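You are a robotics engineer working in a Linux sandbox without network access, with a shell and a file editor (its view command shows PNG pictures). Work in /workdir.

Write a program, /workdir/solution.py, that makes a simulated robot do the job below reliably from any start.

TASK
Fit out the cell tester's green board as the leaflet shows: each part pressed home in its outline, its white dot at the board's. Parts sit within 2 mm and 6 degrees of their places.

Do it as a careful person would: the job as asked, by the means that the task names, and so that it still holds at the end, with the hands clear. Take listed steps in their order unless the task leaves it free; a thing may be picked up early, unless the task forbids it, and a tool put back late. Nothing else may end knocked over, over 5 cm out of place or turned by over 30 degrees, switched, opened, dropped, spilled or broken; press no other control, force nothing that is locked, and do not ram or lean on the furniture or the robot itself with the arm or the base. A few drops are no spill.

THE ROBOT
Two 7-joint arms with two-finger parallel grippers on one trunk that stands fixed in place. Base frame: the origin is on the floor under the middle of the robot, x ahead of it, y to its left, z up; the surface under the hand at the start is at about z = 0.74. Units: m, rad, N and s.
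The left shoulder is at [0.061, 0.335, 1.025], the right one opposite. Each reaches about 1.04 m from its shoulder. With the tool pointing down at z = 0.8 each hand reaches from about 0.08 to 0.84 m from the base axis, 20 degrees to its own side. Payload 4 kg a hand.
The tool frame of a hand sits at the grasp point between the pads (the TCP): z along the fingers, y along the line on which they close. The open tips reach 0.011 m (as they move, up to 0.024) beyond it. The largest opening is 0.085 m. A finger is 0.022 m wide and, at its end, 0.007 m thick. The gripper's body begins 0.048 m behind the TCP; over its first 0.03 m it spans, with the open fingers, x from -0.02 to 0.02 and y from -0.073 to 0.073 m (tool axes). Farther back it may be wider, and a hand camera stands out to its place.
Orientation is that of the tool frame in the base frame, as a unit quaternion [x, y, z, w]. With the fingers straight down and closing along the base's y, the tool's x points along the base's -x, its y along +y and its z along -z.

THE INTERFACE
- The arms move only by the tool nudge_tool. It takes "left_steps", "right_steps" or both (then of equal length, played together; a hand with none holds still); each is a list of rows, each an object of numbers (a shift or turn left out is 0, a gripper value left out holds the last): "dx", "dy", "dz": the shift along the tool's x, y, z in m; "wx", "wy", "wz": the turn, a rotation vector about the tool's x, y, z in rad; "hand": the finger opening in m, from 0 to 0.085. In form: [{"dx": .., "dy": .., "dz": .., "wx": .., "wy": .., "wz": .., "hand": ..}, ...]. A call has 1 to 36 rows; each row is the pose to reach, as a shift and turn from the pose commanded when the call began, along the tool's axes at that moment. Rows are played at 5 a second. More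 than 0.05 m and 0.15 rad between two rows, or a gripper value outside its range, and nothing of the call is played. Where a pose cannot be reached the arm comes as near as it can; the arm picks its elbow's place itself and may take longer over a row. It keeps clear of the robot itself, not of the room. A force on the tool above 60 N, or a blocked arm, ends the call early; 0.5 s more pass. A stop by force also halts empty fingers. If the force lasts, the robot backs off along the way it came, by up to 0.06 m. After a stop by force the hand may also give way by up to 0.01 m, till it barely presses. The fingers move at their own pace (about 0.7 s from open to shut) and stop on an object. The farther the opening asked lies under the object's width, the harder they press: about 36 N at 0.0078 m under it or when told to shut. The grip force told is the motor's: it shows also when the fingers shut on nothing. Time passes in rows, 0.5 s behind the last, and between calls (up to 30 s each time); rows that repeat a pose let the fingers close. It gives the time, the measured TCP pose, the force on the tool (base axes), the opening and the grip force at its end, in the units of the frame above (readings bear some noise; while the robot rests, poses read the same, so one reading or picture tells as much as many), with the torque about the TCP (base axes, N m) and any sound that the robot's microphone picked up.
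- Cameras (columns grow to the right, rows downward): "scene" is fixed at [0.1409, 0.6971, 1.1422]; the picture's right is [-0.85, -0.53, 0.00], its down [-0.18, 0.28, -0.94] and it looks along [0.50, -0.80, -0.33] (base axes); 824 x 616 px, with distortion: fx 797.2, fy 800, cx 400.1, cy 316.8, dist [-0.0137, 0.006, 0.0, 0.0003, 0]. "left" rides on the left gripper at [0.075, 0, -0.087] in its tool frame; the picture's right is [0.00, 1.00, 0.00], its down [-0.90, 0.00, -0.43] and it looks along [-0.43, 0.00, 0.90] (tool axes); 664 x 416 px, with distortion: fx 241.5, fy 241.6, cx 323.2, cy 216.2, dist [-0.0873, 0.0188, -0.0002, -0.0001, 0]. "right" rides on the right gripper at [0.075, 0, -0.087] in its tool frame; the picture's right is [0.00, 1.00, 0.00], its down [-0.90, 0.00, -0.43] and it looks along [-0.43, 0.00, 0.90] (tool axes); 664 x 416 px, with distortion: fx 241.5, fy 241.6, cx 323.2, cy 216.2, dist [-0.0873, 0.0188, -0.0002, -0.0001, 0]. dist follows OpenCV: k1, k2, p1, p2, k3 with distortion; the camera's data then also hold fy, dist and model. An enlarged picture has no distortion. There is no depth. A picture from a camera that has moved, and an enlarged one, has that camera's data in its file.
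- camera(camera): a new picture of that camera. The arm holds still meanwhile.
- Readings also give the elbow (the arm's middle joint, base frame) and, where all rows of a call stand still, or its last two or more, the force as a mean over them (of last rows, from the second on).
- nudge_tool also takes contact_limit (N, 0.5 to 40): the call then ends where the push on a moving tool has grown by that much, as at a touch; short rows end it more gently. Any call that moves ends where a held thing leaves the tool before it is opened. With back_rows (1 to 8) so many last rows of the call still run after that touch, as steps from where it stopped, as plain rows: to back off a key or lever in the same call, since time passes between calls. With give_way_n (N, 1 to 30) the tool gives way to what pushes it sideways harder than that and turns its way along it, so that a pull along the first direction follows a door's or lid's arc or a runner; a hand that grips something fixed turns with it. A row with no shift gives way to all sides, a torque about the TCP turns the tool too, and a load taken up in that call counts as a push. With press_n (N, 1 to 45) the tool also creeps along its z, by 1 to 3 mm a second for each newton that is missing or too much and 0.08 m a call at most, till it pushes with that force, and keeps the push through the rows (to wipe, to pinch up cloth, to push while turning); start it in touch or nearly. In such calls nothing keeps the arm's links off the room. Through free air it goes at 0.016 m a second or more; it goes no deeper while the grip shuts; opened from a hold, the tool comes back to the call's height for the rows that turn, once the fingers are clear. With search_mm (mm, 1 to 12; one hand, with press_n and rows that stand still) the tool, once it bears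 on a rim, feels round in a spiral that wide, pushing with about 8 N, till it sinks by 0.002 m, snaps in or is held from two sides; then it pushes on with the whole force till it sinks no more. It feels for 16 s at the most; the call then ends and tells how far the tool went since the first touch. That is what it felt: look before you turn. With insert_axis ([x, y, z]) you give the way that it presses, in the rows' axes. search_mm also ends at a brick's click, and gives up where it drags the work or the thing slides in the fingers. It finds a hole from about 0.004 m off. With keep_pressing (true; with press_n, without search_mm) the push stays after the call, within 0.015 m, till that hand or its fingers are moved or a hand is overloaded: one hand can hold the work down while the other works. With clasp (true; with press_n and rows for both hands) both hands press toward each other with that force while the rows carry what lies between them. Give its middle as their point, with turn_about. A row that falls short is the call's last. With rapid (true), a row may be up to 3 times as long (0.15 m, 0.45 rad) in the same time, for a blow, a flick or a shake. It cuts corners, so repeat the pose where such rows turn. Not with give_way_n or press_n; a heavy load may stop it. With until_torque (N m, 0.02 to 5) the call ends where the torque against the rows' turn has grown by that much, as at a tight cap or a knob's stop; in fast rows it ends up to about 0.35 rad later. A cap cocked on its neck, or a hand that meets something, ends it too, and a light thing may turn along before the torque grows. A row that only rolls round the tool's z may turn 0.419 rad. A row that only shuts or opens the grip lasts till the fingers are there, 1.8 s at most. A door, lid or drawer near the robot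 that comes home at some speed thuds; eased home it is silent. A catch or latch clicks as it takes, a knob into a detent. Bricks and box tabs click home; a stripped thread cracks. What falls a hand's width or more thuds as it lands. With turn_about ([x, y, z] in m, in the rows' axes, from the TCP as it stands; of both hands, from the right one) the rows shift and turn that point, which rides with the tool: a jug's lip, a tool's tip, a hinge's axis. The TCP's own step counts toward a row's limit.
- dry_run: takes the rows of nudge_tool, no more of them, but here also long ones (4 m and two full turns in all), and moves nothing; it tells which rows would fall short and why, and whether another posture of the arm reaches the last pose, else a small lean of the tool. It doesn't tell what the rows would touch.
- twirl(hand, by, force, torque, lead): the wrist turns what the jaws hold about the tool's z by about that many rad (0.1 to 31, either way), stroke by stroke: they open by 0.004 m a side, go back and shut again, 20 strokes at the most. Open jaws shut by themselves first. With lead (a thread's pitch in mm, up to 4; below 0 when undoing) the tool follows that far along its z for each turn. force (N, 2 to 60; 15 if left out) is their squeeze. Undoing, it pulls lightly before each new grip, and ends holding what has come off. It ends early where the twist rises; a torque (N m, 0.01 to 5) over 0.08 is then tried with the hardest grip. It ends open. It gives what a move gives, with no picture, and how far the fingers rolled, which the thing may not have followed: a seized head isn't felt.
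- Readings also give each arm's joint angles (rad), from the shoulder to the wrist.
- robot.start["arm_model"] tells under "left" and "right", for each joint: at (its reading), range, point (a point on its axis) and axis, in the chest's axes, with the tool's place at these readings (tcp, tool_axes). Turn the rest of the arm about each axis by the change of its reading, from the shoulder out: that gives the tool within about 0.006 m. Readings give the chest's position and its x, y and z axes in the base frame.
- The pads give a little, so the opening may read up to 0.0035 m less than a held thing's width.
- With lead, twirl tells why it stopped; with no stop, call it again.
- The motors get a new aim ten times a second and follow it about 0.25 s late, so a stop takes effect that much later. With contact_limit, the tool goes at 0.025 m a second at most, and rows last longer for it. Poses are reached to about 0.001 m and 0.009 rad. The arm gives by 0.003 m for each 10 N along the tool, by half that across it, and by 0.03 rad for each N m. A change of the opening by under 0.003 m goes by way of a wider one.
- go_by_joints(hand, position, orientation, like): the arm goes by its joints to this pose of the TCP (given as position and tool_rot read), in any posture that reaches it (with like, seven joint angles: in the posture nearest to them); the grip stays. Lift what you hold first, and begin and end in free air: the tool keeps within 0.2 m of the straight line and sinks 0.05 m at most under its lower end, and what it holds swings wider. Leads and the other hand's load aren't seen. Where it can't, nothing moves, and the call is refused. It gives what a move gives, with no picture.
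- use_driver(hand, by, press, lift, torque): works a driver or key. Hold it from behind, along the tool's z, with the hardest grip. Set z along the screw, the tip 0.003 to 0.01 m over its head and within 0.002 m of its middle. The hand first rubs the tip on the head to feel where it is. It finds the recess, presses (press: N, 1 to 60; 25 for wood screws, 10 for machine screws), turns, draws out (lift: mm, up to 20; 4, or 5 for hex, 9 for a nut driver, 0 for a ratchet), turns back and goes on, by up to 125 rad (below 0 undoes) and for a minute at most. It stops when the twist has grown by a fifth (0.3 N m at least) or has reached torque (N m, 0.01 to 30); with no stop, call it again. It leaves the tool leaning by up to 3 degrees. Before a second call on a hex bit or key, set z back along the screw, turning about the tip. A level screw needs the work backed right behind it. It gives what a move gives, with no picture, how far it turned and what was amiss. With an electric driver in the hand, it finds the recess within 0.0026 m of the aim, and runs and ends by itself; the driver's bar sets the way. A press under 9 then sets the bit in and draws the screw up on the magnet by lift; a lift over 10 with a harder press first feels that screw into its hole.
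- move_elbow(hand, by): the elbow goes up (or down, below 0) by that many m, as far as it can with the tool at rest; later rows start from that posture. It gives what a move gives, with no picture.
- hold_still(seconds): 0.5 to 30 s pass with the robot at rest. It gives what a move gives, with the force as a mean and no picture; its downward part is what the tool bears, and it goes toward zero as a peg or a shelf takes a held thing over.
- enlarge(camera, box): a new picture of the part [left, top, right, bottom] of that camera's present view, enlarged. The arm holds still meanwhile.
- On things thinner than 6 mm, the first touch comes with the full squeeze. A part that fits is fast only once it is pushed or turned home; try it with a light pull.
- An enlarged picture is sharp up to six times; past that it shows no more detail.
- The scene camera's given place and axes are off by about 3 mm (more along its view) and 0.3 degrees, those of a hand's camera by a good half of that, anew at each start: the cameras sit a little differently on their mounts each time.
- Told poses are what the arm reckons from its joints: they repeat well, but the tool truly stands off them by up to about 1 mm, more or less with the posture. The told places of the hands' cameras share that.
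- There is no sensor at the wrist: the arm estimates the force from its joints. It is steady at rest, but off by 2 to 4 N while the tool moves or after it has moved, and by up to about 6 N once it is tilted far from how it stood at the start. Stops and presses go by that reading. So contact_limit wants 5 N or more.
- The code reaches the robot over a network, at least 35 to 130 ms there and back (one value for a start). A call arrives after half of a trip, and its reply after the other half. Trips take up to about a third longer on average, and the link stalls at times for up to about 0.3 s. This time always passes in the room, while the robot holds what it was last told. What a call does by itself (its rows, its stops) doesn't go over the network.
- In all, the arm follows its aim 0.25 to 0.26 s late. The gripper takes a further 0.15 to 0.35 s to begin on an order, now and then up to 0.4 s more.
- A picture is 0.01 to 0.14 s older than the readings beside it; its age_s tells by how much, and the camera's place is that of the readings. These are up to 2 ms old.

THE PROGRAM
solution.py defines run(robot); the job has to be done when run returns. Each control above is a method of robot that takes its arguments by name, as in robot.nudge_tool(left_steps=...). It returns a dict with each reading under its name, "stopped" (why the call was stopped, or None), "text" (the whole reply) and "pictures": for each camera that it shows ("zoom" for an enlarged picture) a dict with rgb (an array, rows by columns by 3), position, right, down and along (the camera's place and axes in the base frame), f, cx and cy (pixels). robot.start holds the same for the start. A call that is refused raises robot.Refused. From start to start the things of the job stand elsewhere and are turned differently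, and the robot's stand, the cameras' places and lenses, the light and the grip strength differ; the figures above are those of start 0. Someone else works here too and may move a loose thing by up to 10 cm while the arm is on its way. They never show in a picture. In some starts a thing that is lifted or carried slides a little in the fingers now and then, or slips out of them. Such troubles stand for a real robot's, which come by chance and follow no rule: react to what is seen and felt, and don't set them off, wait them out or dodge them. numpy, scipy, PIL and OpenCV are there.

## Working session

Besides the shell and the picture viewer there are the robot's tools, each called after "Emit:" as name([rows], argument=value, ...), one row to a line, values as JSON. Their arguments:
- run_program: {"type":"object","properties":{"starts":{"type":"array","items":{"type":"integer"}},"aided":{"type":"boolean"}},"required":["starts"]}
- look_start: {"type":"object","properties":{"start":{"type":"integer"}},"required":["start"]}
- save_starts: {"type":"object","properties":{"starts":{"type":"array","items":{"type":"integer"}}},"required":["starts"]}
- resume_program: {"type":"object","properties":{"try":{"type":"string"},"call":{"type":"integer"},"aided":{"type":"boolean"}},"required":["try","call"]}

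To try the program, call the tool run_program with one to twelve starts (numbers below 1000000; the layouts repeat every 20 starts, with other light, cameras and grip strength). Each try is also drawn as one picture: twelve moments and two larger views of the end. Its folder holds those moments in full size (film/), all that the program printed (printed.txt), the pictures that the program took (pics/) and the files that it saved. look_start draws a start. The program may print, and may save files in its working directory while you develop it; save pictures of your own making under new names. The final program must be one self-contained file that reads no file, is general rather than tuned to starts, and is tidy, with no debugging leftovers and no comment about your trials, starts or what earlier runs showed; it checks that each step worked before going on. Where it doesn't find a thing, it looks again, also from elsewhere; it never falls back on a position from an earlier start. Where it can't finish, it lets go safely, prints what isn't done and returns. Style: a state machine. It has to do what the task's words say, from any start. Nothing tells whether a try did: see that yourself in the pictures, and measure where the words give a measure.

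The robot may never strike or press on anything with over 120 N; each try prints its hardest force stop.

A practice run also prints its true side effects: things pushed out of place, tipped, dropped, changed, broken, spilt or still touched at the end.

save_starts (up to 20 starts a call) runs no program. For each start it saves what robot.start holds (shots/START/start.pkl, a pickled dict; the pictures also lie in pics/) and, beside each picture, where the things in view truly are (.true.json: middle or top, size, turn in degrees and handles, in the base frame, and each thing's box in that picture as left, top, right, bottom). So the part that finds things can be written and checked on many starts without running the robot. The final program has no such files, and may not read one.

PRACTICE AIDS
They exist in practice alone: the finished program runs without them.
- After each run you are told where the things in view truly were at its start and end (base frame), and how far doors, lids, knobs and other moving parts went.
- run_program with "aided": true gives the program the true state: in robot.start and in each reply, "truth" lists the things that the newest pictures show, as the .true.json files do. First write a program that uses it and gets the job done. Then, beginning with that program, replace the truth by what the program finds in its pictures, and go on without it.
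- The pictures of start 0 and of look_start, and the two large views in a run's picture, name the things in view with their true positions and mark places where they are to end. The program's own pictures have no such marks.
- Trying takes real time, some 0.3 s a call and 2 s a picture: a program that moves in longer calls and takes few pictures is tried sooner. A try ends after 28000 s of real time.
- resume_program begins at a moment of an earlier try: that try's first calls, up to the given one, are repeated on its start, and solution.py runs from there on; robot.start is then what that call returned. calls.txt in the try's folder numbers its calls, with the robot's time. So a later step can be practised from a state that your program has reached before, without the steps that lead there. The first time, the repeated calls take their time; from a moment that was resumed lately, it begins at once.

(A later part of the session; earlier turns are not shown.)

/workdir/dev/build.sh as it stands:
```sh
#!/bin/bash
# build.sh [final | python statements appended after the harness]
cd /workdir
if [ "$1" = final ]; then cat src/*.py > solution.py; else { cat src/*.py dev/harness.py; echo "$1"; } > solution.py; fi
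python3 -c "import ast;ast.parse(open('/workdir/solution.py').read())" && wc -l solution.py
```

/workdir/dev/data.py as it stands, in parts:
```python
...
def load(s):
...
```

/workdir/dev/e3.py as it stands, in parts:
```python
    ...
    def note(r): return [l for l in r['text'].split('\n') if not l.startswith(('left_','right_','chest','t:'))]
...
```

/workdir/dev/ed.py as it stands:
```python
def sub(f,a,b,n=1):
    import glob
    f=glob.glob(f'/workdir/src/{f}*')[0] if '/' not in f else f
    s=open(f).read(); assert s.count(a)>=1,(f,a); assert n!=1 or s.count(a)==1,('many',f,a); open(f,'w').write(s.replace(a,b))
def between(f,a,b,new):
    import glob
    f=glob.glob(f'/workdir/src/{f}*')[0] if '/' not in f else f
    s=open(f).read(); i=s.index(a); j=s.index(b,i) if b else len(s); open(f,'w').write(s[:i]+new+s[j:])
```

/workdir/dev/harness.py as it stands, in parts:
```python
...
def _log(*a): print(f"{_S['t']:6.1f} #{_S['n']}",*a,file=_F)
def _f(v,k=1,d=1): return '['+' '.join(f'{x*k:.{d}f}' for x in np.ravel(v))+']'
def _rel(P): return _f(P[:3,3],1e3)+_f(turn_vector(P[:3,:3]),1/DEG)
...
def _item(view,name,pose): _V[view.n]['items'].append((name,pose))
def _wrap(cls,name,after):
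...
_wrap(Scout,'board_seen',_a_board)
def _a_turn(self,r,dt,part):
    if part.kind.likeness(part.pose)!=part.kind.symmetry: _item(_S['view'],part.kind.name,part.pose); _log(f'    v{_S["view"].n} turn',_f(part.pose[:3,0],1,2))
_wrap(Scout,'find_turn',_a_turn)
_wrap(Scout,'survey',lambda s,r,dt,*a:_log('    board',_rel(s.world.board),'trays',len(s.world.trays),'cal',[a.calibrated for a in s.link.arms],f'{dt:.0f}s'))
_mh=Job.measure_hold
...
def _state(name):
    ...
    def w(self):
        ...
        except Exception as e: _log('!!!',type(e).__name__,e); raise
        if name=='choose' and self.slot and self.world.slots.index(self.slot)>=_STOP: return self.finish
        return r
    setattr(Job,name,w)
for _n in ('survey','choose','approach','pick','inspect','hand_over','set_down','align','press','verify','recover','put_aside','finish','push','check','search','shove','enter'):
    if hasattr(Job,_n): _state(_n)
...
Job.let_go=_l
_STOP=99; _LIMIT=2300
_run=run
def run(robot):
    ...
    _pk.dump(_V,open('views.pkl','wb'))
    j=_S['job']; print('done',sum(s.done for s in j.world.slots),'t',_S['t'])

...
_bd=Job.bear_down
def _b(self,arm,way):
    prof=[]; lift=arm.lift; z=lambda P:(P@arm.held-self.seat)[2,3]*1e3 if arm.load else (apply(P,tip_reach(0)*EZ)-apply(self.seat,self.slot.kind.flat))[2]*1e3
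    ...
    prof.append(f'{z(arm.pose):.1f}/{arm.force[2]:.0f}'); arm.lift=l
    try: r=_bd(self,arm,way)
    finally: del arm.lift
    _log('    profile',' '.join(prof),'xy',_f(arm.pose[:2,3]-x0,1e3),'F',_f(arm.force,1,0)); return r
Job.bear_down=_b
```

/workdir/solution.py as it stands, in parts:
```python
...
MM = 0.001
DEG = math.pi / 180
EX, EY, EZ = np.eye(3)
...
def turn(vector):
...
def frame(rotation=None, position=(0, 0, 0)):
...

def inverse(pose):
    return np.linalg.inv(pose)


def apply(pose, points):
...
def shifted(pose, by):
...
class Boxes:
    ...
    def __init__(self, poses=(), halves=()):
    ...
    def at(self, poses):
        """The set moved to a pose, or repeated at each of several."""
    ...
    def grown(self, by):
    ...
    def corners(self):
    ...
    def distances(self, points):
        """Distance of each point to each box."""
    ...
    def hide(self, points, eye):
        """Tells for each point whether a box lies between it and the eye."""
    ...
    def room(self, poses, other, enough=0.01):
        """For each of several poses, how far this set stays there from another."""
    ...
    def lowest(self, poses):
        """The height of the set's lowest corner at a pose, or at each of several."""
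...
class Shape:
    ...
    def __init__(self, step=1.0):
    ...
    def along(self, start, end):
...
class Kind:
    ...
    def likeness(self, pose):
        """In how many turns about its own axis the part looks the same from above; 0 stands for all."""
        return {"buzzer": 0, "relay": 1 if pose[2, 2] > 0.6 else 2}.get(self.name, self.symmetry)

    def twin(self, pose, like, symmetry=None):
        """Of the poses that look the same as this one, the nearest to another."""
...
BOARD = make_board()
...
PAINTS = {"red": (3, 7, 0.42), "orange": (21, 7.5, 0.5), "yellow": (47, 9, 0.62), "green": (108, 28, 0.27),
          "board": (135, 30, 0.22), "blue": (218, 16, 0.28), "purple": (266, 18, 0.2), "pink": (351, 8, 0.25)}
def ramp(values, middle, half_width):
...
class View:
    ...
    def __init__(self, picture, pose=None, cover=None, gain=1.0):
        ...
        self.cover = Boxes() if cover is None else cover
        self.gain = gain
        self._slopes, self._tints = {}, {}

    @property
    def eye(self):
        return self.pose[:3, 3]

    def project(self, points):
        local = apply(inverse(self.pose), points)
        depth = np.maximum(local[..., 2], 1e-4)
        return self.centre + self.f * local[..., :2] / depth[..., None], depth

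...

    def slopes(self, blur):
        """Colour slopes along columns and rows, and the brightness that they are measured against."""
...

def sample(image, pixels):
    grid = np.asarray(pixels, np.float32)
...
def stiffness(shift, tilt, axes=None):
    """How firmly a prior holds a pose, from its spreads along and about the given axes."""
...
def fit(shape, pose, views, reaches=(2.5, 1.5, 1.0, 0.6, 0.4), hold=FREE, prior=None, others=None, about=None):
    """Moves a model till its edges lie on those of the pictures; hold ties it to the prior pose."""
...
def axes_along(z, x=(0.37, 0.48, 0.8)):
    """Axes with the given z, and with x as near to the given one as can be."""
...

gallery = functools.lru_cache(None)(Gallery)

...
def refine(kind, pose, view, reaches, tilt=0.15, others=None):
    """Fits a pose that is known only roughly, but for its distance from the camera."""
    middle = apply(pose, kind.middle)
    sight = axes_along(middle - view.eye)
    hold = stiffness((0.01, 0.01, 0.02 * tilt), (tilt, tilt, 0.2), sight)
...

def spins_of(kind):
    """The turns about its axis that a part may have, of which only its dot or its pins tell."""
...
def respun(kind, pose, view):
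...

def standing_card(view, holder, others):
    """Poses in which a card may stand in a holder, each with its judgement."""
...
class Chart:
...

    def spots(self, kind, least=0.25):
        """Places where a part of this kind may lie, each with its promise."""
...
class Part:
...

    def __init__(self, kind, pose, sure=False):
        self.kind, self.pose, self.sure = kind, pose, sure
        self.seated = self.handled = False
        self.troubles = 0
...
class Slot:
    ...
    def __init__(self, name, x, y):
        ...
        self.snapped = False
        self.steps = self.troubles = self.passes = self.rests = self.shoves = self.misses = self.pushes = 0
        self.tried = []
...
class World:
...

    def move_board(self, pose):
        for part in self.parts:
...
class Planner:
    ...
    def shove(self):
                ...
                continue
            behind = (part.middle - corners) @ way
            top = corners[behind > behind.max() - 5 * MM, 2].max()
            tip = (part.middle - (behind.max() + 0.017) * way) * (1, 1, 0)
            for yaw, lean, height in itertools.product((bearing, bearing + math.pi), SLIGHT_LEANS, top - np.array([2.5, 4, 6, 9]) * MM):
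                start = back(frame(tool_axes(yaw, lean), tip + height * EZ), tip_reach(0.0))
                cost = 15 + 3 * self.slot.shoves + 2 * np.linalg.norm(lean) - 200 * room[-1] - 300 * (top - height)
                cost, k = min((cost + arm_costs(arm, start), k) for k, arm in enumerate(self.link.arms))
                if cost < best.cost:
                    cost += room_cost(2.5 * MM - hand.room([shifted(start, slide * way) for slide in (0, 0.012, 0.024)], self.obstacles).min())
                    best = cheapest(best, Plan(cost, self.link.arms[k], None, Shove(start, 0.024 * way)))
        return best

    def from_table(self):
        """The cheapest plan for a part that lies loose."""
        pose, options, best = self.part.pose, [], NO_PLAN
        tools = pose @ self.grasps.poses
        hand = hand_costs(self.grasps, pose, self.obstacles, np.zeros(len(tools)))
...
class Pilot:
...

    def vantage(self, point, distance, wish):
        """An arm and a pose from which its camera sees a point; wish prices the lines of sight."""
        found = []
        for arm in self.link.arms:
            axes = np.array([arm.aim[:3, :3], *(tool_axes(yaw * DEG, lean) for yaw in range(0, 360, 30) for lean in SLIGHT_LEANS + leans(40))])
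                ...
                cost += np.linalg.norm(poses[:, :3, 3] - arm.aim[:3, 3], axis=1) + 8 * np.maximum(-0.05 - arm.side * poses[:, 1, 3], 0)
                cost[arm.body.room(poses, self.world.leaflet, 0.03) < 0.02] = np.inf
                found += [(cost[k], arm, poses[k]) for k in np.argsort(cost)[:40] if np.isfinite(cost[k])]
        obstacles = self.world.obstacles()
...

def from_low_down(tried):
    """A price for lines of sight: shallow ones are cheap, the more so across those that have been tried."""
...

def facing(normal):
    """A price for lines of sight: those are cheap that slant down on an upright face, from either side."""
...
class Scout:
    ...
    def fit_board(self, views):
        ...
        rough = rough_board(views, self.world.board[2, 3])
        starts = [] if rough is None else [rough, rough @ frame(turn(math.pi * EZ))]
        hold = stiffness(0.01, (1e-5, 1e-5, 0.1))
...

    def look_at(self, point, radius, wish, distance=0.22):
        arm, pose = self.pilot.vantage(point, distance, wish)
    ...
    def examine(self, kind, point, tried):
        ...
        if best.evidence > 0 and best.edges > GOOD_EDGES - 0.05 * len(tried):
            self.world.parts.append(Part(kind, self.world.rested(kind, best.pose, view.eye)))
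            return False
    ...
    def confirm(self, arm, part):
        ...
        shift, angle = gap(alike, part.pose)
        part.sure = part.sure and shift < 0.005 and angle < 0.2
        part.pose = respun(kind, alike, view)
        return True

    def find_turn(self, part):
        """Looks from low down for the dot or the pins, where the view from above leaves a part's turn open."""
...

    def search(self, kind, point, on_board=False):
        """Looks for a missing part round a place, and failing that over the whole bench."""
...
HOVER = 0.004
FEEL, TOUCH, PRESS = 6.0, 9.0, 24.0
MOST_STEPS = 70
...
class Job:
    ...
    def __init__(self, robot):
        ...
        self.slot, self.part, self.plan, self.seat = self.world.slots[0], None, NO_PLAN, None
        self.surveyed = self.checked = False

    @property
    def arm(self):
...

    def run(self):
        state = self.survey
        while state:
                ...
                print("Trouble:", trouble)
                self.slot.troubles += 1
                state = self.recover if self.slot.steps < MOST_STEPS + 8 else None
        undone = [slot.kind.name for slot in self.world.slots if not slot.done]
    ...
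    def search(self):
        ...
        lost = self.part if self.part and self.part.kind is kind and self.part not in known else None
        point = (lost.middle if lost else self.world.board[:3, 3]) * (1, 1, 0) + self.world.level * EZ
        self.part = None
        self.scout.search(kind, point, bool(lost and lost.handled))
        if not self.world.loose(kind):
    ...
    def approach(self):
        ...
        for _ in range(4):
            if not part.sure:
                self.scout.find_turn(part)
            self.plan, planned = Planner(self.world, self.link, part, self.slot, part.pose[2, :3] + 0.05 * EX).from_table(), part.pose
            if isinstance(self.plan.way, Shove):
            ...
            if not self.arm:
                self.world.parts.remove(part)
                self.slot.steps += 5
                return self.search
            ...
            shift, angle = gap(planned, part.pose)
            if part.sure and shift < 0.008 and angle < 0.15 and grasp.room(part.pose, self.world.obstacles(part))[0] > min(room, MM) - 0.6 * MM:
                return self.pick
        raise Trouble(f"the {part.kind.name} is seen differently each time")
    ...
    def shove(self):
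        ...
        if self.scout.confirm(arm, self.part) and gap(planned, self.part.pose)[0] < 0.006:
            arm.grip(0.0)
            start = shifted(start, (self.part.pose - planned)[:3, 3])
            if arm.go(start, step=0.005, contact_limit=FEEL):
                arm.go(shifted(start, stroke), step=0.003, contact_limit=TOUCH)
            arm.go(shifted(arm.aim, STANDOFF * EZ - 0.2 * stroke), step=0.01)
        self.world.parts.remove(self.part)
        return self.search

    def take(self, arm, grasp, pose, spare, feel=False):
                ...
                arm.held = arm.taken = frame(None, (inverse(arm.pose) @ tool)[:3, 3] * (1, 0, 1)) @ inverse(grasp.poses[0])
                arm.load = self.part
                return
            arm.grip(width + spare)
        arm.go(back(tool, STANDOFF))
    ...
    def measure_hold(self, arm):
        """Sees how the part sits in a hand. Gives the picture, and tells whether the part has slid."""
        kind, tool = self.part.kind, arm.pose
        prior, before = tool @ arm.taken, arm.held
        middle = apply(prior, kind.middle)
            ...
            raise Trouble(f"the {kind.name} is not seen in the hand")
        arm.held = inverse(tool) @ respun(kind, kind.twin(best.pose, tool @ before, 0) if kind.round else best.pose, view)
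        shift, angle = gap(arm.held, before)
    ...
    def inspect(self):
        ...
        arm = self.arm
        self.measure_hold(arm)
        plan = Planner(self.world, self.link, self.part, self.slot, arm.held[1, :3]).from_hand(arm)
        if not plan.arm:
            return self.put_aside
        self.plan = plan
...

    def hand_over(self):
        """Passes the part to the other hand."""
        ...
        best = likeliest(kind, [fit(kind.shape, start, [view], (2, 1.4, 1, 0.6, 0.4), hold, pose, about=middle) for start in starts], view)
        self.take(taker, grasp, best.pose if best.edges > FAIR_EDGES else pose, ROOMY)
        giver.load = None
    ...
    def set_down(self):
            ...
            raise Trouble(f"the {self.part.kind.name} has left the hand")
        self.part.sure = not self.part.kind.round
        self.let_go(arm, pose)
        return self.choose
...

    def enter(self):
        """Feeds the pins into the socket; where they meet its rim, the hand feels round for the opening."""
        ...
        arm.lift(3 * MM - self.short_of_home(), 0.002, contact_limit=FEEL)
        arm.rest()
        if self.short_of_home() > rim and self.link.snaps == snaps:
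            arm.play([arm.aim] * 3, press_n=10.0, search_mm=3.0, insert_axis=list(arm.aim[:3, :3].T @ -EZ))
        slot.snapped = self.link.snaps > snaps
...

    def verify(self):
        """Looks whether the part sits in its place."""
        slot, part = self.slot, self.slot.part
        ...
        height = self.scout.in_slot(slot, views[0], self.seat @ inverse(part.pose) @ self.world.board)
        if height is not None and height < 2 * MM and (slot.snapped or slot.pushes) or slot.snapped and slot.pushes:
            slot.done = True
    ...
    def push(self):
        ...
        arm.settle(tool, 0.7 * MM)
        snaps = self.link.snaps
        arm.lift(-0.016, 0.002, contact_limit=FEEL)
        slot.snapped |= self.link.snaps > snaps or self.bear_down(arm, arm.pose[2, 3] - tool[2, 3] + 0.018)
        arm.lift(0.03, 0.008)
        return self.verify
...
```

View /workdir/v/s.png

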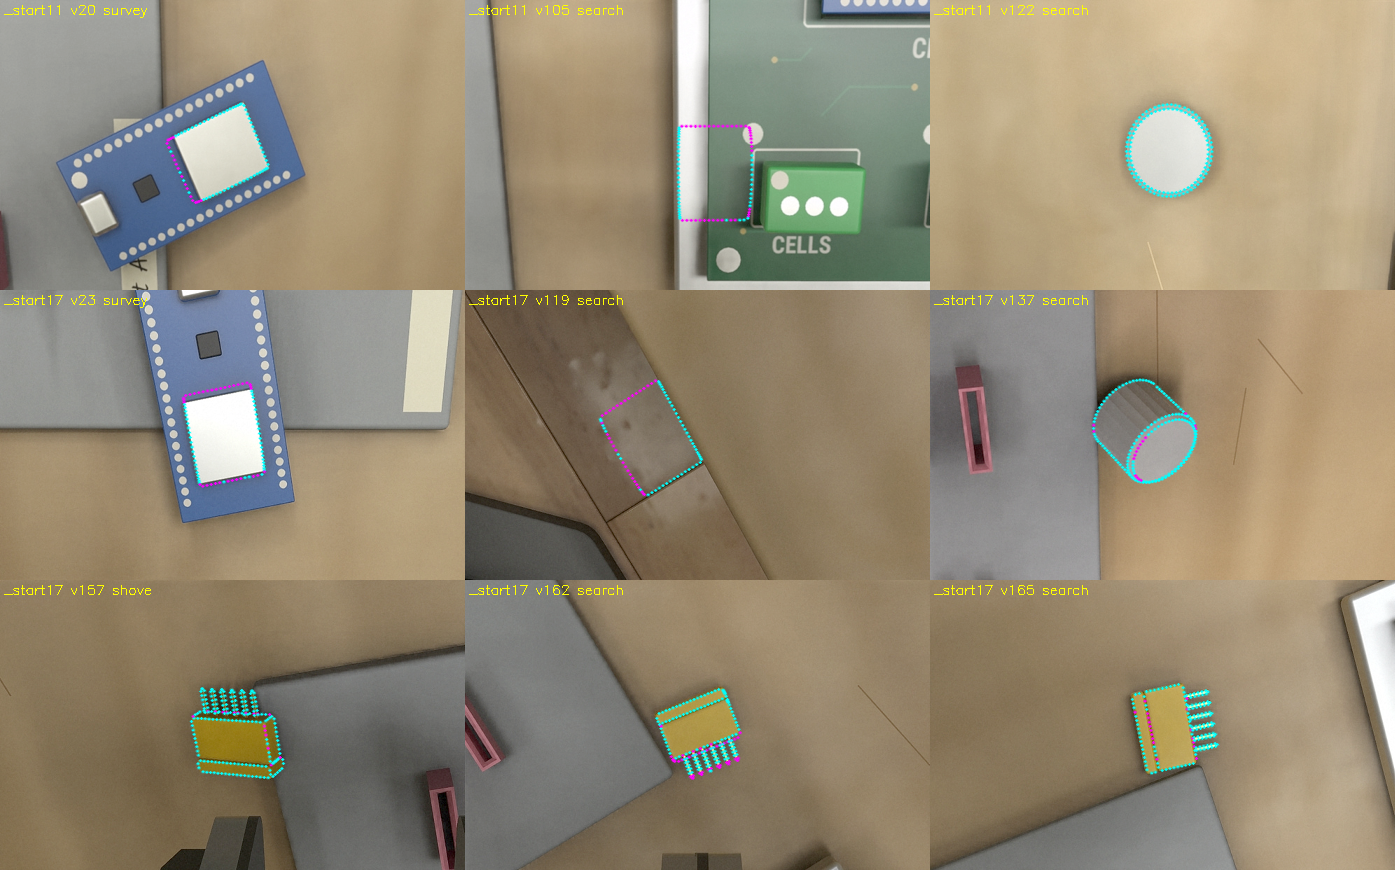

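```bash
cd /workdir; cp -r src /tmp/src_014; cat > /tmp/e.py <<'E'
import sys; sys.path.insert(0,'/workdir/dev')
from ed import *
# memory
sub('40','''        self.gain = gain
        self._slopes, self._tints = {}, {}
''','''        self.gain = gain
''')
between('40','    def slopes(self, blur)','def sample(','''    @functools.lru_cache(14)
    def slopes(self, blur):
        """Colour slopes along columns and rows, and the brightness that they are measured against."""
        smooth = cv2.GaussianBlur(self.rgb.astype(np.float32), (0, 0), blur)
        scale = math.hypot(blur, 1.0) / 8
        return (cv2.Sobel(smooth, -1, 1, 0, scale=scale), cv2.Sobel(smooth, -1, 0, 1, scale=scale),
                cv2.GaussianBlur(smooth.max(2), (0, 0), 2 + blur) + 25)

    @functools.lru_cache(14)
    def likeness(self, colour):
        """For each pixel, how much it looks like a colour (0 to 1)."""
        smooth = cv2.GaussianBlur(self.rgb.astype(np.float32), (0, 0), 0.8)
        if colour == "orange":
            smooth[..., 0] *= 1 + 0.15 * ramp(smooth[..., 0], 246, 5)
        hue, saturation, value = cv2.split(cv2.cvtColor(smooth * np.float32(self.gain), cv2.COLOR_RGB2HSV))
        if colour in PAINTS:
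            middle, tolerance, least = PAINTS[colour]
            found = ramp(-abs((hue - middle + 180) % 360 - 180), -tolerance, 3)
            found = found * ramp(saturation, least, 0.07) * ramp(value, 22, 8)
        elif colour == "black":
            found = ramp(-value / np.percentile(value[::4, ::4], 70), -0.52, 0.15) * ramp(-saturation * value, -30, 10)
        elif colour == "white":
            found = ramp(value / np.percentile(value[::4, ::4], 50), 0.75, 0.2) * ramp(-saturation, -0.33, 0.1)
        elif colour in ("grey", "metal"):
            found = ramp(-saturation, -0.36, 0.1)
        else:
            found = ramp(-abs(hue - 40), -22, 6) * ramp(saturation * value, 14, 6)
        return found.astype(np.float32)


''')
sub('45','functools.lru_cache(None)(Gallery)','functools.lru_cache(2)(Gallery)')
between('45','def spins_of(','def standing_card(','''def dot_evidence(kind, pose, view):
    """How much better a pose explains a picture than the same pose with its dot at the other end."""
    return judge(kind, pose, view)[0] - judge(kind, pose @ HALF_TURN, view)[0]


def right_way_round(kind, pose, view):
    """A pose, turned by half a turn where the picture clearly shows the part's dot at the other end."""
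    return pose @ HALF_TURN if kind.symmetry == 1 and dot_evidence(kind, pose, view) < -10 else pose


def located(kind, pose, view):
    """A part whose pose is known but for a few mm across the line of sight."""
    hold, middle = stiffness((0.002, 0.002, 0.0005), 0.005, view.pose[:3, :3]), apply(pose, kind.middle)
    starts = [shifted(pose, view.pose[:3, :2] @ step * MM) for step in itertools.product((-2.5, 0, 2.5), repeat=2)]
    return likeliest(kind, [fit(kind.shape, start, [view], (2, 1.4, 1, 0.6, 0.4), hold, pose, about=middle) for start in starts], view)


def pin_bearing(kind, pose, view):
    """How a round part is turned, from a picture of its underside; None where its pins don't stand out."""
    pose = refine(kind, located(kind, pose, view).pose, view, (1.2, 1.2), 0.005)
    hold = stiffness(0.0005, (0.005, 0.005, 0.2), pose[:3, :3])
    fits = [fit(kind.shape, pose @ frame(turn(angle * DEG * EZ)), [view], (1, 0.6, 0.4, 0.4), hold) for angle in range(0, 180, 10)]
    evidence = [judge(kind, fitted, view)[0] for fitted in fits]
    return fits[np.argmax(evidence)] if max(evidence) > min(evidence) + 15 else None


''')
sub('10','''def inverse(pose):''','''HALF_TURN = frame(turn(math.pi * EZ))


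def inverse(pose):''')
sub('30','''        return {"buzzer": 0, "relay": 1 if pose[2, 2] > 0.6 else 2}.get(self.name, self.symmetry)''',
'''        if self.name == "relay" and pose[2, 2] < 0.6:
            return 2
        return 0 if self.round else self.symmetry''')
# world
sub('60','''    def __init__(self, kind, pose, sure=False):
        self.kind, self.pose, self.sure = kind, pose, sure
''','''    def __init__(self, kind, pose):
        self.kind, self.pose = kind, pose
        self.sure = kind.likeness(pose) == kind.symmetry
''')
sub('60',' = self.misses','')
sub('60','''    def move_board(''','''    def note(self, part):
        """Adds a part that has been found. A smaller one that was seen in the same place was a piece of it."""
        boxes = part.kind.boxes.at(part.pose)
        self.parts = [other for other in self.parts
                      if other.seated or other.kind.radius > 0.8 * part.kind.radius or boxes.distances(other.middle).min() > 0.004]
        self.parts.append(part)

    def move_board(''')
# shove
between('70','''            behind = (part.middle''','''    def from_table''','''            behind = (part.middle - corners) @ way
            top = corners[behind > behind.max() - 5 * MM, 2].max()
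            tip = part.middle - (behind.max() + 0.017) * way
            height = max(self.world.floor(tip + np.outer((-0.011, 0, 0.011, 0.022), way)).max() + 1.5 * MM, top - 9 * MM)
            for yaw, lean in itertools.product((bearing, bearing + math.pi), SLIGHT_LEANS):
                start = back(frame(tool_axes(yaw, lean), tip), tip_reach(0.0))
                start = shifted(start, (height - hand.lowest(start)) * EZ)
                cost = 14 + 3 * self.slot.shoves + 6 * np.linalg.norm(lean) - 200 * room[-1] + 1500 * max(height + 4.5 * MM - top, 0)
                cost, k = min((cost + arm_costs(arm, start), k) for k, arm in enumerate(self.link.arms))
                if cost < best.cost and top > height + 1.5 * MM:
                    stroke = [shifted(start, slide * way + MM * EZ) for slide in (0, 0.012, 0.024)]
                    cost += room_cost(2.5 * MM - hand.room(stroke, self.obstacles).min())
                    best = cheapest(best, Plan(cost, self.link.arms[k], None, Shove(start, 0.024 * way)))
        return best

''')
# pilot
sub('75','''    def vantage(self, point, distance, wish):
        """An arm and a pose from which its camera sees a point; wish prices the lines of sight."""
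        found = []
        for arm in self.link.arms:''','''    def showing(self, arm):
        """A pose in which an arm turns the underside of what it holds toward the other arm."""
        world, tools, costs = self.world, [], []
        for bearing, rise, spin in itertools.product((-25, 0, 25), (0, 15), range(0, 360, 30)):
            axes = axes_along(turn(bearing * DEG * EZ) @ turn(arm.side * rise * DEG * EX) @ (arm.side * EY)) @ turn(spin * DEG * EZ)
            for ahead, height in itertools.product((0.14, 0.19), (0.11, 0.15)):
                tools.append(frame(axes, (world.board[0, 3] - ahead, arm.side * 0.03, world.level + height)) @ inverse(arm.held))
                costs.append(0.02 * rise + 8 * height)
        tools = np.array(tools)
        costs = costs + arm.strain(tools) + (np.arccos(np.clip(-tools[:, 2, 2], -1, 1)) / 1.3) ** 2
        costs[arm.body.room(tools, world.obstacles(), 0.02) < 0.015] = np.inf
        if not np.isfinite(costs).any():
            raise Trouble("there is no way to show the part")
        return tools[costs.argmin()]

    def vantage(self, point, distance, wish, beside=None):
        """An arm and a pose from which its camera sees a point; wish prices the lines of sight.

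        An arm that is given as beside stays where it is.
        """
        found, obstacles = [], self.world.obstacles()
        others = obstacles[obstacles.distances(point)[0] > 0.008]
        tall = self.world.leaflet + beside.body.at(beside.pose) if beside else self.world.leaflet
        for arm in [self.link.other(beside)] if beside else self.link.arms:''')
sub('75','arm.body.room(poses, self.world.leaflet, 0.03)','arm.body.room(poses, tall, 0.03)')
between('75','''                found += [(cost[k], arm''',None,'''                for k in np.argsort(cost)[:40]:
                    hidden = others.hide(point[None], apply(poses[k], arm.camera[:3, 3]))[0]
                    found.append((cost[k] + 20 * hidden, arm, poses[k]))
        for cost, arm, pose in sorted(found, key=lambda entry: entry[0]):
            if np.isfinite(cost) and arm.body.room(pose, obstacles, 0.02)[0] > 0.015:
                return arm, pose
        raise Trouble("there is no place to look from")


''')
# scout
between('80','def from_low_down','def facing','')
sub('80','rough @ frame(turn(math.pi * EZ))','rough @ HALF_TURN')
between('80','    def spots(','    def look_at(','''    def leads(self, views, kinds, on_board):
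        """For each kind, the places in some pictures where such a part may lie, the most promising first."""
        world = self.world
        spots = {kind: [] for kind in kinds}
        for view, z in itertools.product(views, (world.level + 0.012, world.board[2, 3] + 0.009)[:1 + on_board]):
            chart = Chart(view, z)
            for kind in kinds:
                spots[kind] += [spot for spot in chart.spots(kind) if world.over_board(spot[1]) == (z > world.board[2, 3])]
        leads = {kind: [] for kind in kinds}
        for kind, found in leads.items():
            if kind.name == "card" and len(views) > 1:
                spots[kind] += [(0.3, apply(holder, kind.middle)) for holder in world.holders(kind)]
            for _, point in sorted(spots[kind], key=lambda spot: -spot[0]):
                if world.leaflet.distances(point).min() > 0.014 and all(np.linalg.norm(point - other) > 0.018 for other, _ in found):
                    found.append((point, []))
        return leads

    def explained(self, point):
        """Tells whether something that is known already lies at a place."""
        known = self.world.part_boxes() + BOARD.solid[:-2].at(self.world.board).grown(-2 * MM)
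        return known.distances(point).min() < 0.004

    def find_parts(self, views, kinds, on_board=False):
        """Examines the likely places in some pictures till no part of these kinds is missing."""
        leads = self.leads(views, kinds, on_board)
        for _ in range(7):
            due = []
            for kind, queue in leads.items():
                queue[:] = [lead for lead in queue if not self.explained(lead[0])]
                due += [(kind, *queue.pop(0)) for _ in queue[:max(self.world.missing(kind), 0)]]
            for kind, point, tried in sorted(due, key=lambda lead: lead[1][1]):
                if not self.explained(point) and self.examine(kind, point, tried):
                    leads[kind].insert(len(tried) - 1, (point, tried))

''')
sub('80','self.world.parts.append(Part(kind, self.world.rested(kind, best.pose, view.eye)))','self.world.note(Part(kind, self.world.rested(kind, best.pose, view.eye)))')
sub('80','''        part.sure = part.sure and shift < 0.005 and angle < 0.2
        part.pose = respun(kind, alike, view)''','''        part.sure = kind.likeness(pose) == kind.symmetry or part.sure and shift < 0.005 and angle < 0.2
        part.pose = right_way_round(kind, alike, view)''')
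between('80','    def find_turn(','    def search(','''    def find_dot(self, part):
        """Looks from low down at the top of a part that lies on its side, to see at which end its dot is."""
        kind = part.kind
        view = self.look_at(part.middle, kind.radius + 0.006, along(-part.pose[:3, 2] - 0.8 * EZ), 0.17)
        if dot_evidence(kind, refine(kind, part.pose, view, (3, 2, 1.2, 0.8), 0.03), view) < 0:
            part.pose = part.pose @ HALF_TURN
        part.sure = True

    def find_pins(self, arm):
        """Shows a round part's underside to the other hand's camera, to see how it is turned in the hand."""
        kind = arm.load.kind
        self.pilot.travel(arm, self.pilot.showing(arm))
        pose = arm.pose @ arm.held
        viewer, place = self.pilot.vantage(pose[:3, 3], 0.17, along(pose[:3, 2]), arm)
        self.pilot.travel(viewer, place, alone=False)
        seen = pin_bearing(kind, pose, viewer.look(pose[:3, 3], kind.radius + 0.005))
        viewer.go(back(viewer.aim, 0.03))
        if seen is None:
            raise Trouble(f"the pins of the {kind.name} are not seen")
        spin = inverse(pose) @ kind.twin(pose, seen, 0)
        arm.held, arm.taken, arm.load.sure = arm.held @ spin, arm.taken @ spin, True

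''')
# job
sub('90','FEEL, TOUCH, PRESS = 6.0, 9.0, 24.0','FEEL, TOUCH, FEED, PRESS = 6.0, 9.0, 14.0, 24.0')
sub('90','''        point = (lost.middle if lost else self.world.board[:3, 3]) * (1, 1, 0) + self.world.level * EZ
''','''        point = (lost.middle if lost else self.world.board[:3, 3]) * (1, 1, 0)
        point[2] = self.world.floor(point) + 0.012
''')
sub('90','''            if not part.sure:
                self.scout.find_turn(part)
''','''            if not (part.sure or part.kind.round):
                self.scout.find_dot(part)
''')
sub('90','''            if part.sure and shift < 0.008 and angle < 0.15 and grasp.room(part.pose, self.world.obstacles(part))[0] > min(room, MM) - 0.6 * MM:
''','''            roomy = grasp.room(part.pose, self.world.obstacles(part))[0] > min(room, MM) - 0.6 * MM
            if (part.sure or part.kind.round) and shift < 0.008 and angle < 0.15 and roomy:
''')
between('90','''            arm.grip(0.0)
            start = shifted''','''            arm.go(shifted(arm.aim, STANDOFF * EZ - 0.2''','''            arm.grip(0.0)
            start = shifted(start, (self.part.pose - planned)[:3, 3] * (1, 1, 0))
            arm.go(shifted(start, 0.03 * EZ))
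            if arm.go(start, step=0.005, contact_limit=FEEL):
                if not arm.lift(-0.004, 0.7 * MM, contact_limit=FEEL):
                    arm.lift(MM)
                arm.go(shifted(arm.aim, stroke), step=0.003, contact_limit=TOUCH)
''')
sub('90','''                arm.load = self.part
                return''','''                arm.load = self.part
                self.part.sure = self.part.kind.name != "buzzer"
                return''')
sub('90','''        kind, tool = self.part.kind, arm.pose
''','''        arm.rest()
        kind, tool = self.part.kind, arm.pose
''')
sub('90','respun(kind, kind.twin(best.pose, tool @ before, 0) if kind.round else best.pose, view)','(kind.twin(best.pose, tool @ before, 0) if kind.round else right_way_round(kind, best.pose, view))')
sub('90','''        self.measure_hold(arm)
        plan = Planner''','''        self.measure_hold(arm)
        if not self.part.sure:
            return self.show
        plan = Planner''')
sub('90','''    def hand_over(self):''','''    def show(self):
        """Lets the other hand's camera see the pins of a part that has no other sign of its turn."""
        self.scout.find_pins(self.arm)
        return self.inspect

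    def hand_over(self):''')
between('90','''        middle = apply(pose, kind.middle)
        view = taker.look''','''        self.take(taker''','''        best = located(kind, pose, taker.look(apply(pose, kind.middle), kind.radius + 0.008))
''')
sub('90','''        self.part.sure = not self.part.kind.round
''','')
between('90','    def enter(self):','    def verify(self):','''    def bear_down(self, arm, way, force):
        """Presses down in small steps, by so far at most, till the part snaps home or the force is reached."""
        floor = arm.pose[2, 3] - way
        for _ in range(20):
            if self.snapped or arm.pose[2, 3] < floor or arm.force[2] > force or not arm.lift(-MM):
                break
        arm.rest()

    def enter(self):
        """Feeds the pins into the socket; where they meet its rim, the hand feels round for the opening."""
        arm, slot = self.arm, self.slot
        self.snaps, rim, place = self.link.snaps, slot.lead_in - 2 * MM, arm.pose[:2, 3]
        arm.lift(3 * MM - self.short_of_home(), 0.002, contact_limit=FEEL)
        self.bear_down(arm, self.short_of_home() - rim + 1.5 * MM, FEED)
        if not self.snapped and self.short_of_home() > rim:
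            arm.go(shifted(arm.pose, 0.5 * MM * EZ))
            arm.play([arm.aim] * 3, press_n=10.0, search_mm=3.0, insert_axis=list(arm.aim[:3, :3].T @ -EZ))
        astray = self.short_of_home() > rim or np.linalg.norm(arm.pose[:2, 3] - place) > 0.0045 or arm.width < 0.001
        if astray and not self.snapped:
            self.part.sure = self.part.kind.name != "buzzer"
            raise Trouble(f"the {slot.kind.name} does not enter its socket")
        return self.press

    def press(self):
        """Presses the part home and lets go."""
        arm, slot = self.arm, self.slot
        self.bear_down(arm, self.short_of_home() + 0.003, PRESS)
        arm.go(shifted(arm.pose, -0.5 * MM * EZ))
        self.part.seated, slot.part, slot.pushes, slot.snapped = True, self.part, 0, self.snapped
        self.let_go(arm, self.plan.way.seat)
        return self.verify

''')
sub('90','''    def run(self):
        state''','''    @property
    def snapped(self):
        """Tells whether a snap has been heard since the pressing began."""
        return self.link.snaps > self.snaps

    def run(self):
        state''')
sub('90','''        self.surveyed = self.checked = False
''','''        self.surveyed = self.checked = False
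        self.snaps = 0
''')
sub('90','''                self.slot.troubles += 1
                state = self.recover if self.slot.steps < MOST_STEPS + 8 else None''','''                self.slot.troubles += 1
                state = self.recover if self.slot.steps < MOST_STEPS + 8 else None''')
between('90','''        if height is not None and height < 2 * MM''','''        self.world.parts.remove(part)
        self.part, part.seated''','''        seen = height is not None
        low = seen and height < (3 if slot.snapped else 2) * MM
        if low + slot.snapped + bool(slot.pushes) >= 2:
            slot.done = True
            return self.choose
        if slot.snapped or seen and slot.pushes < 2:
            self.plan = self.plan._replace(arm=arm)
            return self.push
''')
sub('90','''        """Looks whether the part sits in its place."""''','''        """Looks whether the part is home. That takes two of three signs: it looks so, it snapped, it bore a push."""''')
between('90','''        snaps = self.link.snaps
        arm.lift(-0.016''','''        arm.lift(0.03, 0.008)''','''        self.snaps = self.link.snaps
        arm.lift(-0.016, 0.002, contact_limit=FEEL)
        self.bear_down(arm, arm.pose[2, 3] - tool[2, 3] + 0.018, PRESS)
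        slot.snapped |= self.snapped
''')
# harness
H='/workdir/dev/harness.py'
between(H,'def _a_turn','_wrap(Scout,\'survey\'','''def _a_turn(self,r,dt,part): _item(_S['view'],part.kind.name,part.pose); _log(f'    v{_S["view"].n} turn',_f(part.pose[:3,0],1,2))
_wrap(Scout,'find_dot',_a_turn)
_pb=pin_bearing
def pin_bearing(kind,pose,view):
    r=_pb(kind,pose,view); _item(view,kind.name,pose if r is None else r); _V[view.n]['prior']=pose
    _log(f'    v{view.n} pins','NONE' if r is None else _rel(inverse(pose)@r)+' e %.2f'%judge(kind,r,view)[1]); return r
''')
sub(H,"'shove','enter')","'shove','enter','show')")
sub(H,"def _b(self,arm,way):","def _b(self,arm,way,force):")
sub(H,"_bd(self,arm,way)","_bd(self,arm,way,force)")
sub(H,"    _log('    profile'","    if len(prof)>1: _log('    profile'")
sub(H,"        if name=='choose' and self.slot","        if name=='survey' and _ONLY:\n            for k,s in enumerate(self.world.slots): s.steps=0 if k in _ONLY else MOST_STEPS+1\n        if name=='choose' and self.slot")
sub(H,"_STOP=99;","_STOP=99; _ONLY=None;")
sub(H,"    j=_S['job']; print(","    import resource; _log('rss',resource.getrusage(0).ru_maxrss//1000,'cpu',round(_tm.process_time()))\n    j=_S['job']; print(")
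E
python3 /tmp/e.py && dev/build.sh "_ONLY=[12,13]" && python3 -m pyflakes solution.py 2>/dev/null | head; grep -n "respun\|spins_of\|find_turn\|misses" -r src dev/*.py
```

```text
2572 solution.py
```

Emit:
run_program(starts=[1,5,11,17], aided=true)

```text
start 1: the program ran to its end; ended at 1849 s after 1809 calls; force stops 0; side effects: none; picture: runs/015_start1/film.png
truly, at the start (base frame, m): processor module middle [0.496, 0.248, 0.749], turned -161.0 degrees; relay middle [0.791, 0.368, 0.751], turned -31.0 degrees; charger card middle [0.668, 0.228, 0.763], turned -90.0 degrees; charger card middle [0.61, 0.366, 0.763], turned -90.0 degrees; terminal plug middle [0.477, 0.363, 0.746], turned -34.0 degrees; fuse middle [0.493, 0.117, 0.743], turned 20.0 degrees; buzzer middle [0.538, 0.171, 0.747], turned 175.0 degrees; display module middle [0.523, -0.201, 0.752], turned 123.0 degrees; radio module middle [0.711, -0.249, 0.75], turned 168.0 degrees; relay middle [0.588, -0.113, 0.751], turned -2.0 degrees; charger card middle [0.61, -0.174, 0.763], turned -90.0 degrees; charger card middle [0.61, -0.248, 0.763], turned -90.0 degrees; terminal plug middle [0.617, -0.385, 0.746], turned 114.0 degrees; knurled knob middle [0.572, -0.349, 0.754], turned 33.0 degrees; second module board middle [0.61, -0.24, 0.747], turned -90.0 degrees; first module board middle [0.61, 0.3, 0.747], turned -90.0 degrees
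truly, at the end (base frame, m): processor module middle [0.496, 0.248, 0.749], turned -161.0 degrees; relay middle [0.791, 0.368, 0.751], turned -31.0 degrees; charger card middle [0.668, 0.228, 0.763], turned -90.0 degrees; charger card middle [0.61, 0.366, 0.763], turned -90.0 degrees; terminal plug middle [0.477, 0.363, 0.746], turned -34.0 degrees; fuse middle [0.597, 0.036, 0.773], turned -93.0 degrees; buzzer middle [0.597, -0.008, 0.772], turned -89.0 degrees; display module middle [0.523, -0.201, 0.752], turned 123.0 degrees; radio module middle [0.711, -0.249, 0.75], turned 168.0 degrees; relay middle [0.588, -0.113, 0.751], turned -2.0 degrees; charger card middle [0.61, -0.174, 0.763], turned -90.0 degrees; charger card middle [0.61, -0.248, 0.763], turned -90.0 degrees; terminal plug middle [0.617, -0.385, 0.746], turned 114.0 degrees; knurled knob middle [0.572, -0.349, 0.754], turned 33.0 degrees; first module board middle [0.61, 0.3, 0.747], turned -90.0 degrees; black lead middle [0.727, -0.532, 0.742]
Trouble: the pins of the buzzer are not seen
Trouble: the pins of the buzzer are not seen
Trouble: the pins of the buzzer are not seen
Trouble: there is no place to look from
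Trouble: there is no place to look from
Trouble: there is no place to look from
Trouble: the buzzer takes too many tries
Trouble: the fuse takes too many tries
Not fitted: processor, radio, display, card, card, card, card, relay, relay, plug, plug, knob, buzzer, fuse
done 0 t 1849.3

start 5: the program ran to its end; ended at 2045 s after 2163 calls; force stops 0; side effects: none; picture: runs/015_start5/film.png
truly, at the start (base frame, m): processor module middle [0.552, 0.172, 0.747], turned 74.0 degrees; relay middle [0.619, 0.05, 0.751], turned -158.0 degrees; charger card middle [0.778, 0.091, 0.763], turned -92.0 degrees; charger card middle [0.724, 0.231, 0.763], turned -92.0 degrees; terminal plug middle [0.688, 0.165, 0.752], turned -58.0 degrees; fuse middle [0.609, -0.032, 0.743], turned 132.0 degrees; buzzer middle [0.654, 0.02, 0.748], turned 12.0 degrees; display module middle [0.559, -0.285, 0.746], turned 27.0 degrees; radio module middle [0.861, -0.365, 0.746], turned 78.0 degrees; relay middle [0.574, -0.397, 0.751], turned 62.0 degrees; charger card middle [0.724, -0.329, 0.763], turned -92.0 degrees; charger card middle [0.722, -0.403, 0.763], turned -92.0 degrees; terminal plug middle [0.635, -0.093, 0.746], turned 13.0 degrees; knurled knob middle [0.718, -0.365, 0.754], turned -89.0 degrees; first module board middle [0.722, 0.165, 0.747], turned -92.0 degrees
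truly, at the end (base frame, m): processor module middle [0.552, 0.172, 0.747], turned 74.0 degrees; relay middle [0.619, 0.05, 0.751], turned -158.0 degrees; charger card middle [0.778, 0.091, 0.763], turned -92.0 degrees; charger card middle [0.724, 0.231, 0.763], turned -92.0 degrees; terminal plug middle [0.688, 0.165, 0.752], turned -58.0 degrees; fuse middle [0.698, -0.115, 0.773], turned -92.0 degrees; buzzer middle [0.698, -0.159, 0.772], turned 88.0 degrees; display module middle [0.559, -0.285, 0.746], turned 27.0 degrees; radio module middle [0.861, -0.365, 0.746], turned 78.0 degrees; relay middle [0.574, -0.397, 0.751], turned 62.0 degrees; charger card middle [0.724, -0.329, 0.763], turned -92.0 degrees; charger card middle [0.722, -0.403, 0.763], turned -92.0 degrees; terminal plug middle [0.635, -0.093, 0.746], turned 13.0 degrees; knurled knob middle [0.718, -0.365, 0.754], turned -89.0 degrees
Trouble: the buzzer takes too many tries
Trouble: the fuse takes too many tries
Not fitted: processor, radio, display, card, card, card, card, relay, relay, plug, plug, knob, buzzer, fuse
done 0 t 2045.2

start 11: the program ran to its end; ended at 1956 s after 2017 calls; force stops 0; side effects: none; picture: runs/015_start11/film.png
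truly, at the start (base frame, m): processor module middle [0.46, 0.22, 0.752], turned -156.0 degrees; relay middle [0.439, 0.322, 0.751], turned 112.0 degrees; charger card middle [0.618, 0.128, 0.763], turned -90.0 degrees; charger card middle [0.56, 0.266, 0.763], turned -90.0 degrees; terminal plug middle [0.445, -0.075, 0.746], turned -24.0 degrees; fuse middle [0.633, 0.089, 0.748], turned -55.0 degrees; buzzer middle [0.652, 0.316, 0.748], turned 115.0 degrees; display module middle [0.513, -0.423, 0.752], turned 48.0 degrees; radio module middle [0.407, -0.212, 0.746], turned 57.0 degrees; relay middle [0.736, -0.277, 0.751], turned 172.0 degrees; charger card middle [0.576, -0.264, 0.763], turned -89.0 degrees; charger card middle [0.577, -0.338, 0.763], turned -89.0 degrees; terminal plug middle [0.543, -0.211, 0.747], turned -164.0 degrees; knurled knob middle [0.459, -0.121, 0.748], turned -175.0 degrees; first module board middle [0.56, 0.2, 0.747], turned -90.0 degrees; green main board middle [0.6, -0.07, 0.759], turned -90.0 degrees
truly, at the end (base frame, m): processor module middle [0.46, 0.22, 0.752], turned -156.0 degrees; relay middle [0.439, 0.322, 0.751], turned 112.0 degrees; charger card middle [0.617, 0.128, 0.763], turned -90.0 degrees; charger card middle [0.559, 0.266, 0.763], turned -90.0 degrees; terminal plug middle [0.445, -0.075, 0.746], turned -24.0 degrees; fuse middle [0.548, -0.069, 0.773], turned 90.0 degrees; buzzer middle [0.548, -0.112, 0.772], turned -94.0 degrees; display module middle [0.513, -0.423, 0.752], turned 48.0 degrees; radio module middle [0.407, -0.212, 0.746], turned 57.0 degrees; relay middle [0.736, -0.277, 0.751], turned 172.0 degrees; charger card middle [0.576, -0.264, 0.763], turned -89.0 degrees; charger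 card middle [0.577, -0.338, 0.763], turned -89.0 degrees; terminal plug middle [0.543, -0.211, 0.747], turned -164.0 degrees; knurled knob middle [0.459, -0.121, 0.748], turned -175.0 degrees; second module board middle [0.577, -0.33, 0.747], turned -89.0 degrees; yellow lead middle [0.677, -0.532, 0.742]
Trouble: the buzzer takes too many tries
Trouble: the fuse takes too many tries
Not fitted: processor, radio, display, card, card, card, card, relay, relay, plug, plug, knob, buzzer, fuse
done 0 t 1956.3

start 17: the program ran to its end; ended at 1592 s after 1495 calls; force stops 0; side effects: none; picture: runs/015_start17/film.png
truly, at the start (base frame, m): processor module middle [0.57, 0.302, 0.753], turned 101.0 degrees; relay middle [0.492, -0.131, 0.751], turned -167.0 degrees; charger card middle [0.668, 0.128, 0.763], turned -90.0 degrees; charger card middle [0.61, 0.266, 0.763], turned -90.0 degrees; terminal plug middle [0.585, 0.166, 0.752], turned -4.0 degrees; fuse middle [0.71, 0.099, 0.746], turned 177.0 degrees; buzzer middle [0.594, 0.357, 0.748], turned 134.0 degrees; display module middle [0.453, -0.237, 0.746], turned -135.0 degrees; radio module middle [0.755, -0.265, 0.746], turned -163.0 degrees; relay middle [0.814, -0.336, 0.751], turned 111.0 degrees; charger card middle [0.61, -0.274, 0.763], turned -90.0 degrees; charger card middle [0.61, -0.348, 0.763], turned -90.0 degrees; terminal plug middle [0.641, -0.456, 0.751], turned -118.0 degrees; knurled knob middle [0.716, -0.357, 0.751], turned 55.0 degrees; green main board middle [0.65, -0.07, 0.759], turned -90.0 degrees; second module board middle [0.61, -0.34, 0.747], turned -90.0 degrees
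truly, at the end (base frame, m): processor module middle [0.571, 0.302, 0.753], turned 101.0 degrees; relay middle [0.492, -0.131, 0.751], turned -167.0 degrees; charger card middle [0.671, 0.129, 0.763], turned -89.0 degrees; charger card middle [0.612, 0.266, 0.763], turned -89.0 degrees; terminal plug middle [0.587, 0.165, 0.752], turned -3.0 degrees; fuse middle [0.718, 0.101, 0.743], turned -179.0 degrees; buzzer middle [0.598, -0.111, 0.772], turned 88.0 degrees; display module middle [0.453, -0.237, 0.746], turned -135.0 degrees; radio module middle [0.755, -0.265, 0.746], turned -163.0 degrees; relay middle [0.814, -0.336, 0.751], turned 111.0 degrees; charger card middle [0.61, -0.274, 0.763], turned -90.0 degrees; charger card middle [0.61, -0.348, 0.763], turned -90.0 degrees; terminal plug middle [0.641, -0.456, 0.751], turned -118.0 degrees; knurled knob middle [0.716, -0.357, 0.751], turned 55.0 degrees; second module board middle [0.61, -0.34, 0.747], turned -90.0 degrees
Trouble: the buzzer takes too many tries
Trouble: the fuse takes too many tries
Not fitted: processor, radio, display, card, card, card, card, relay, relay, plug, plug, knob, buzzer, fuse
done 0 t 1592.3
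```

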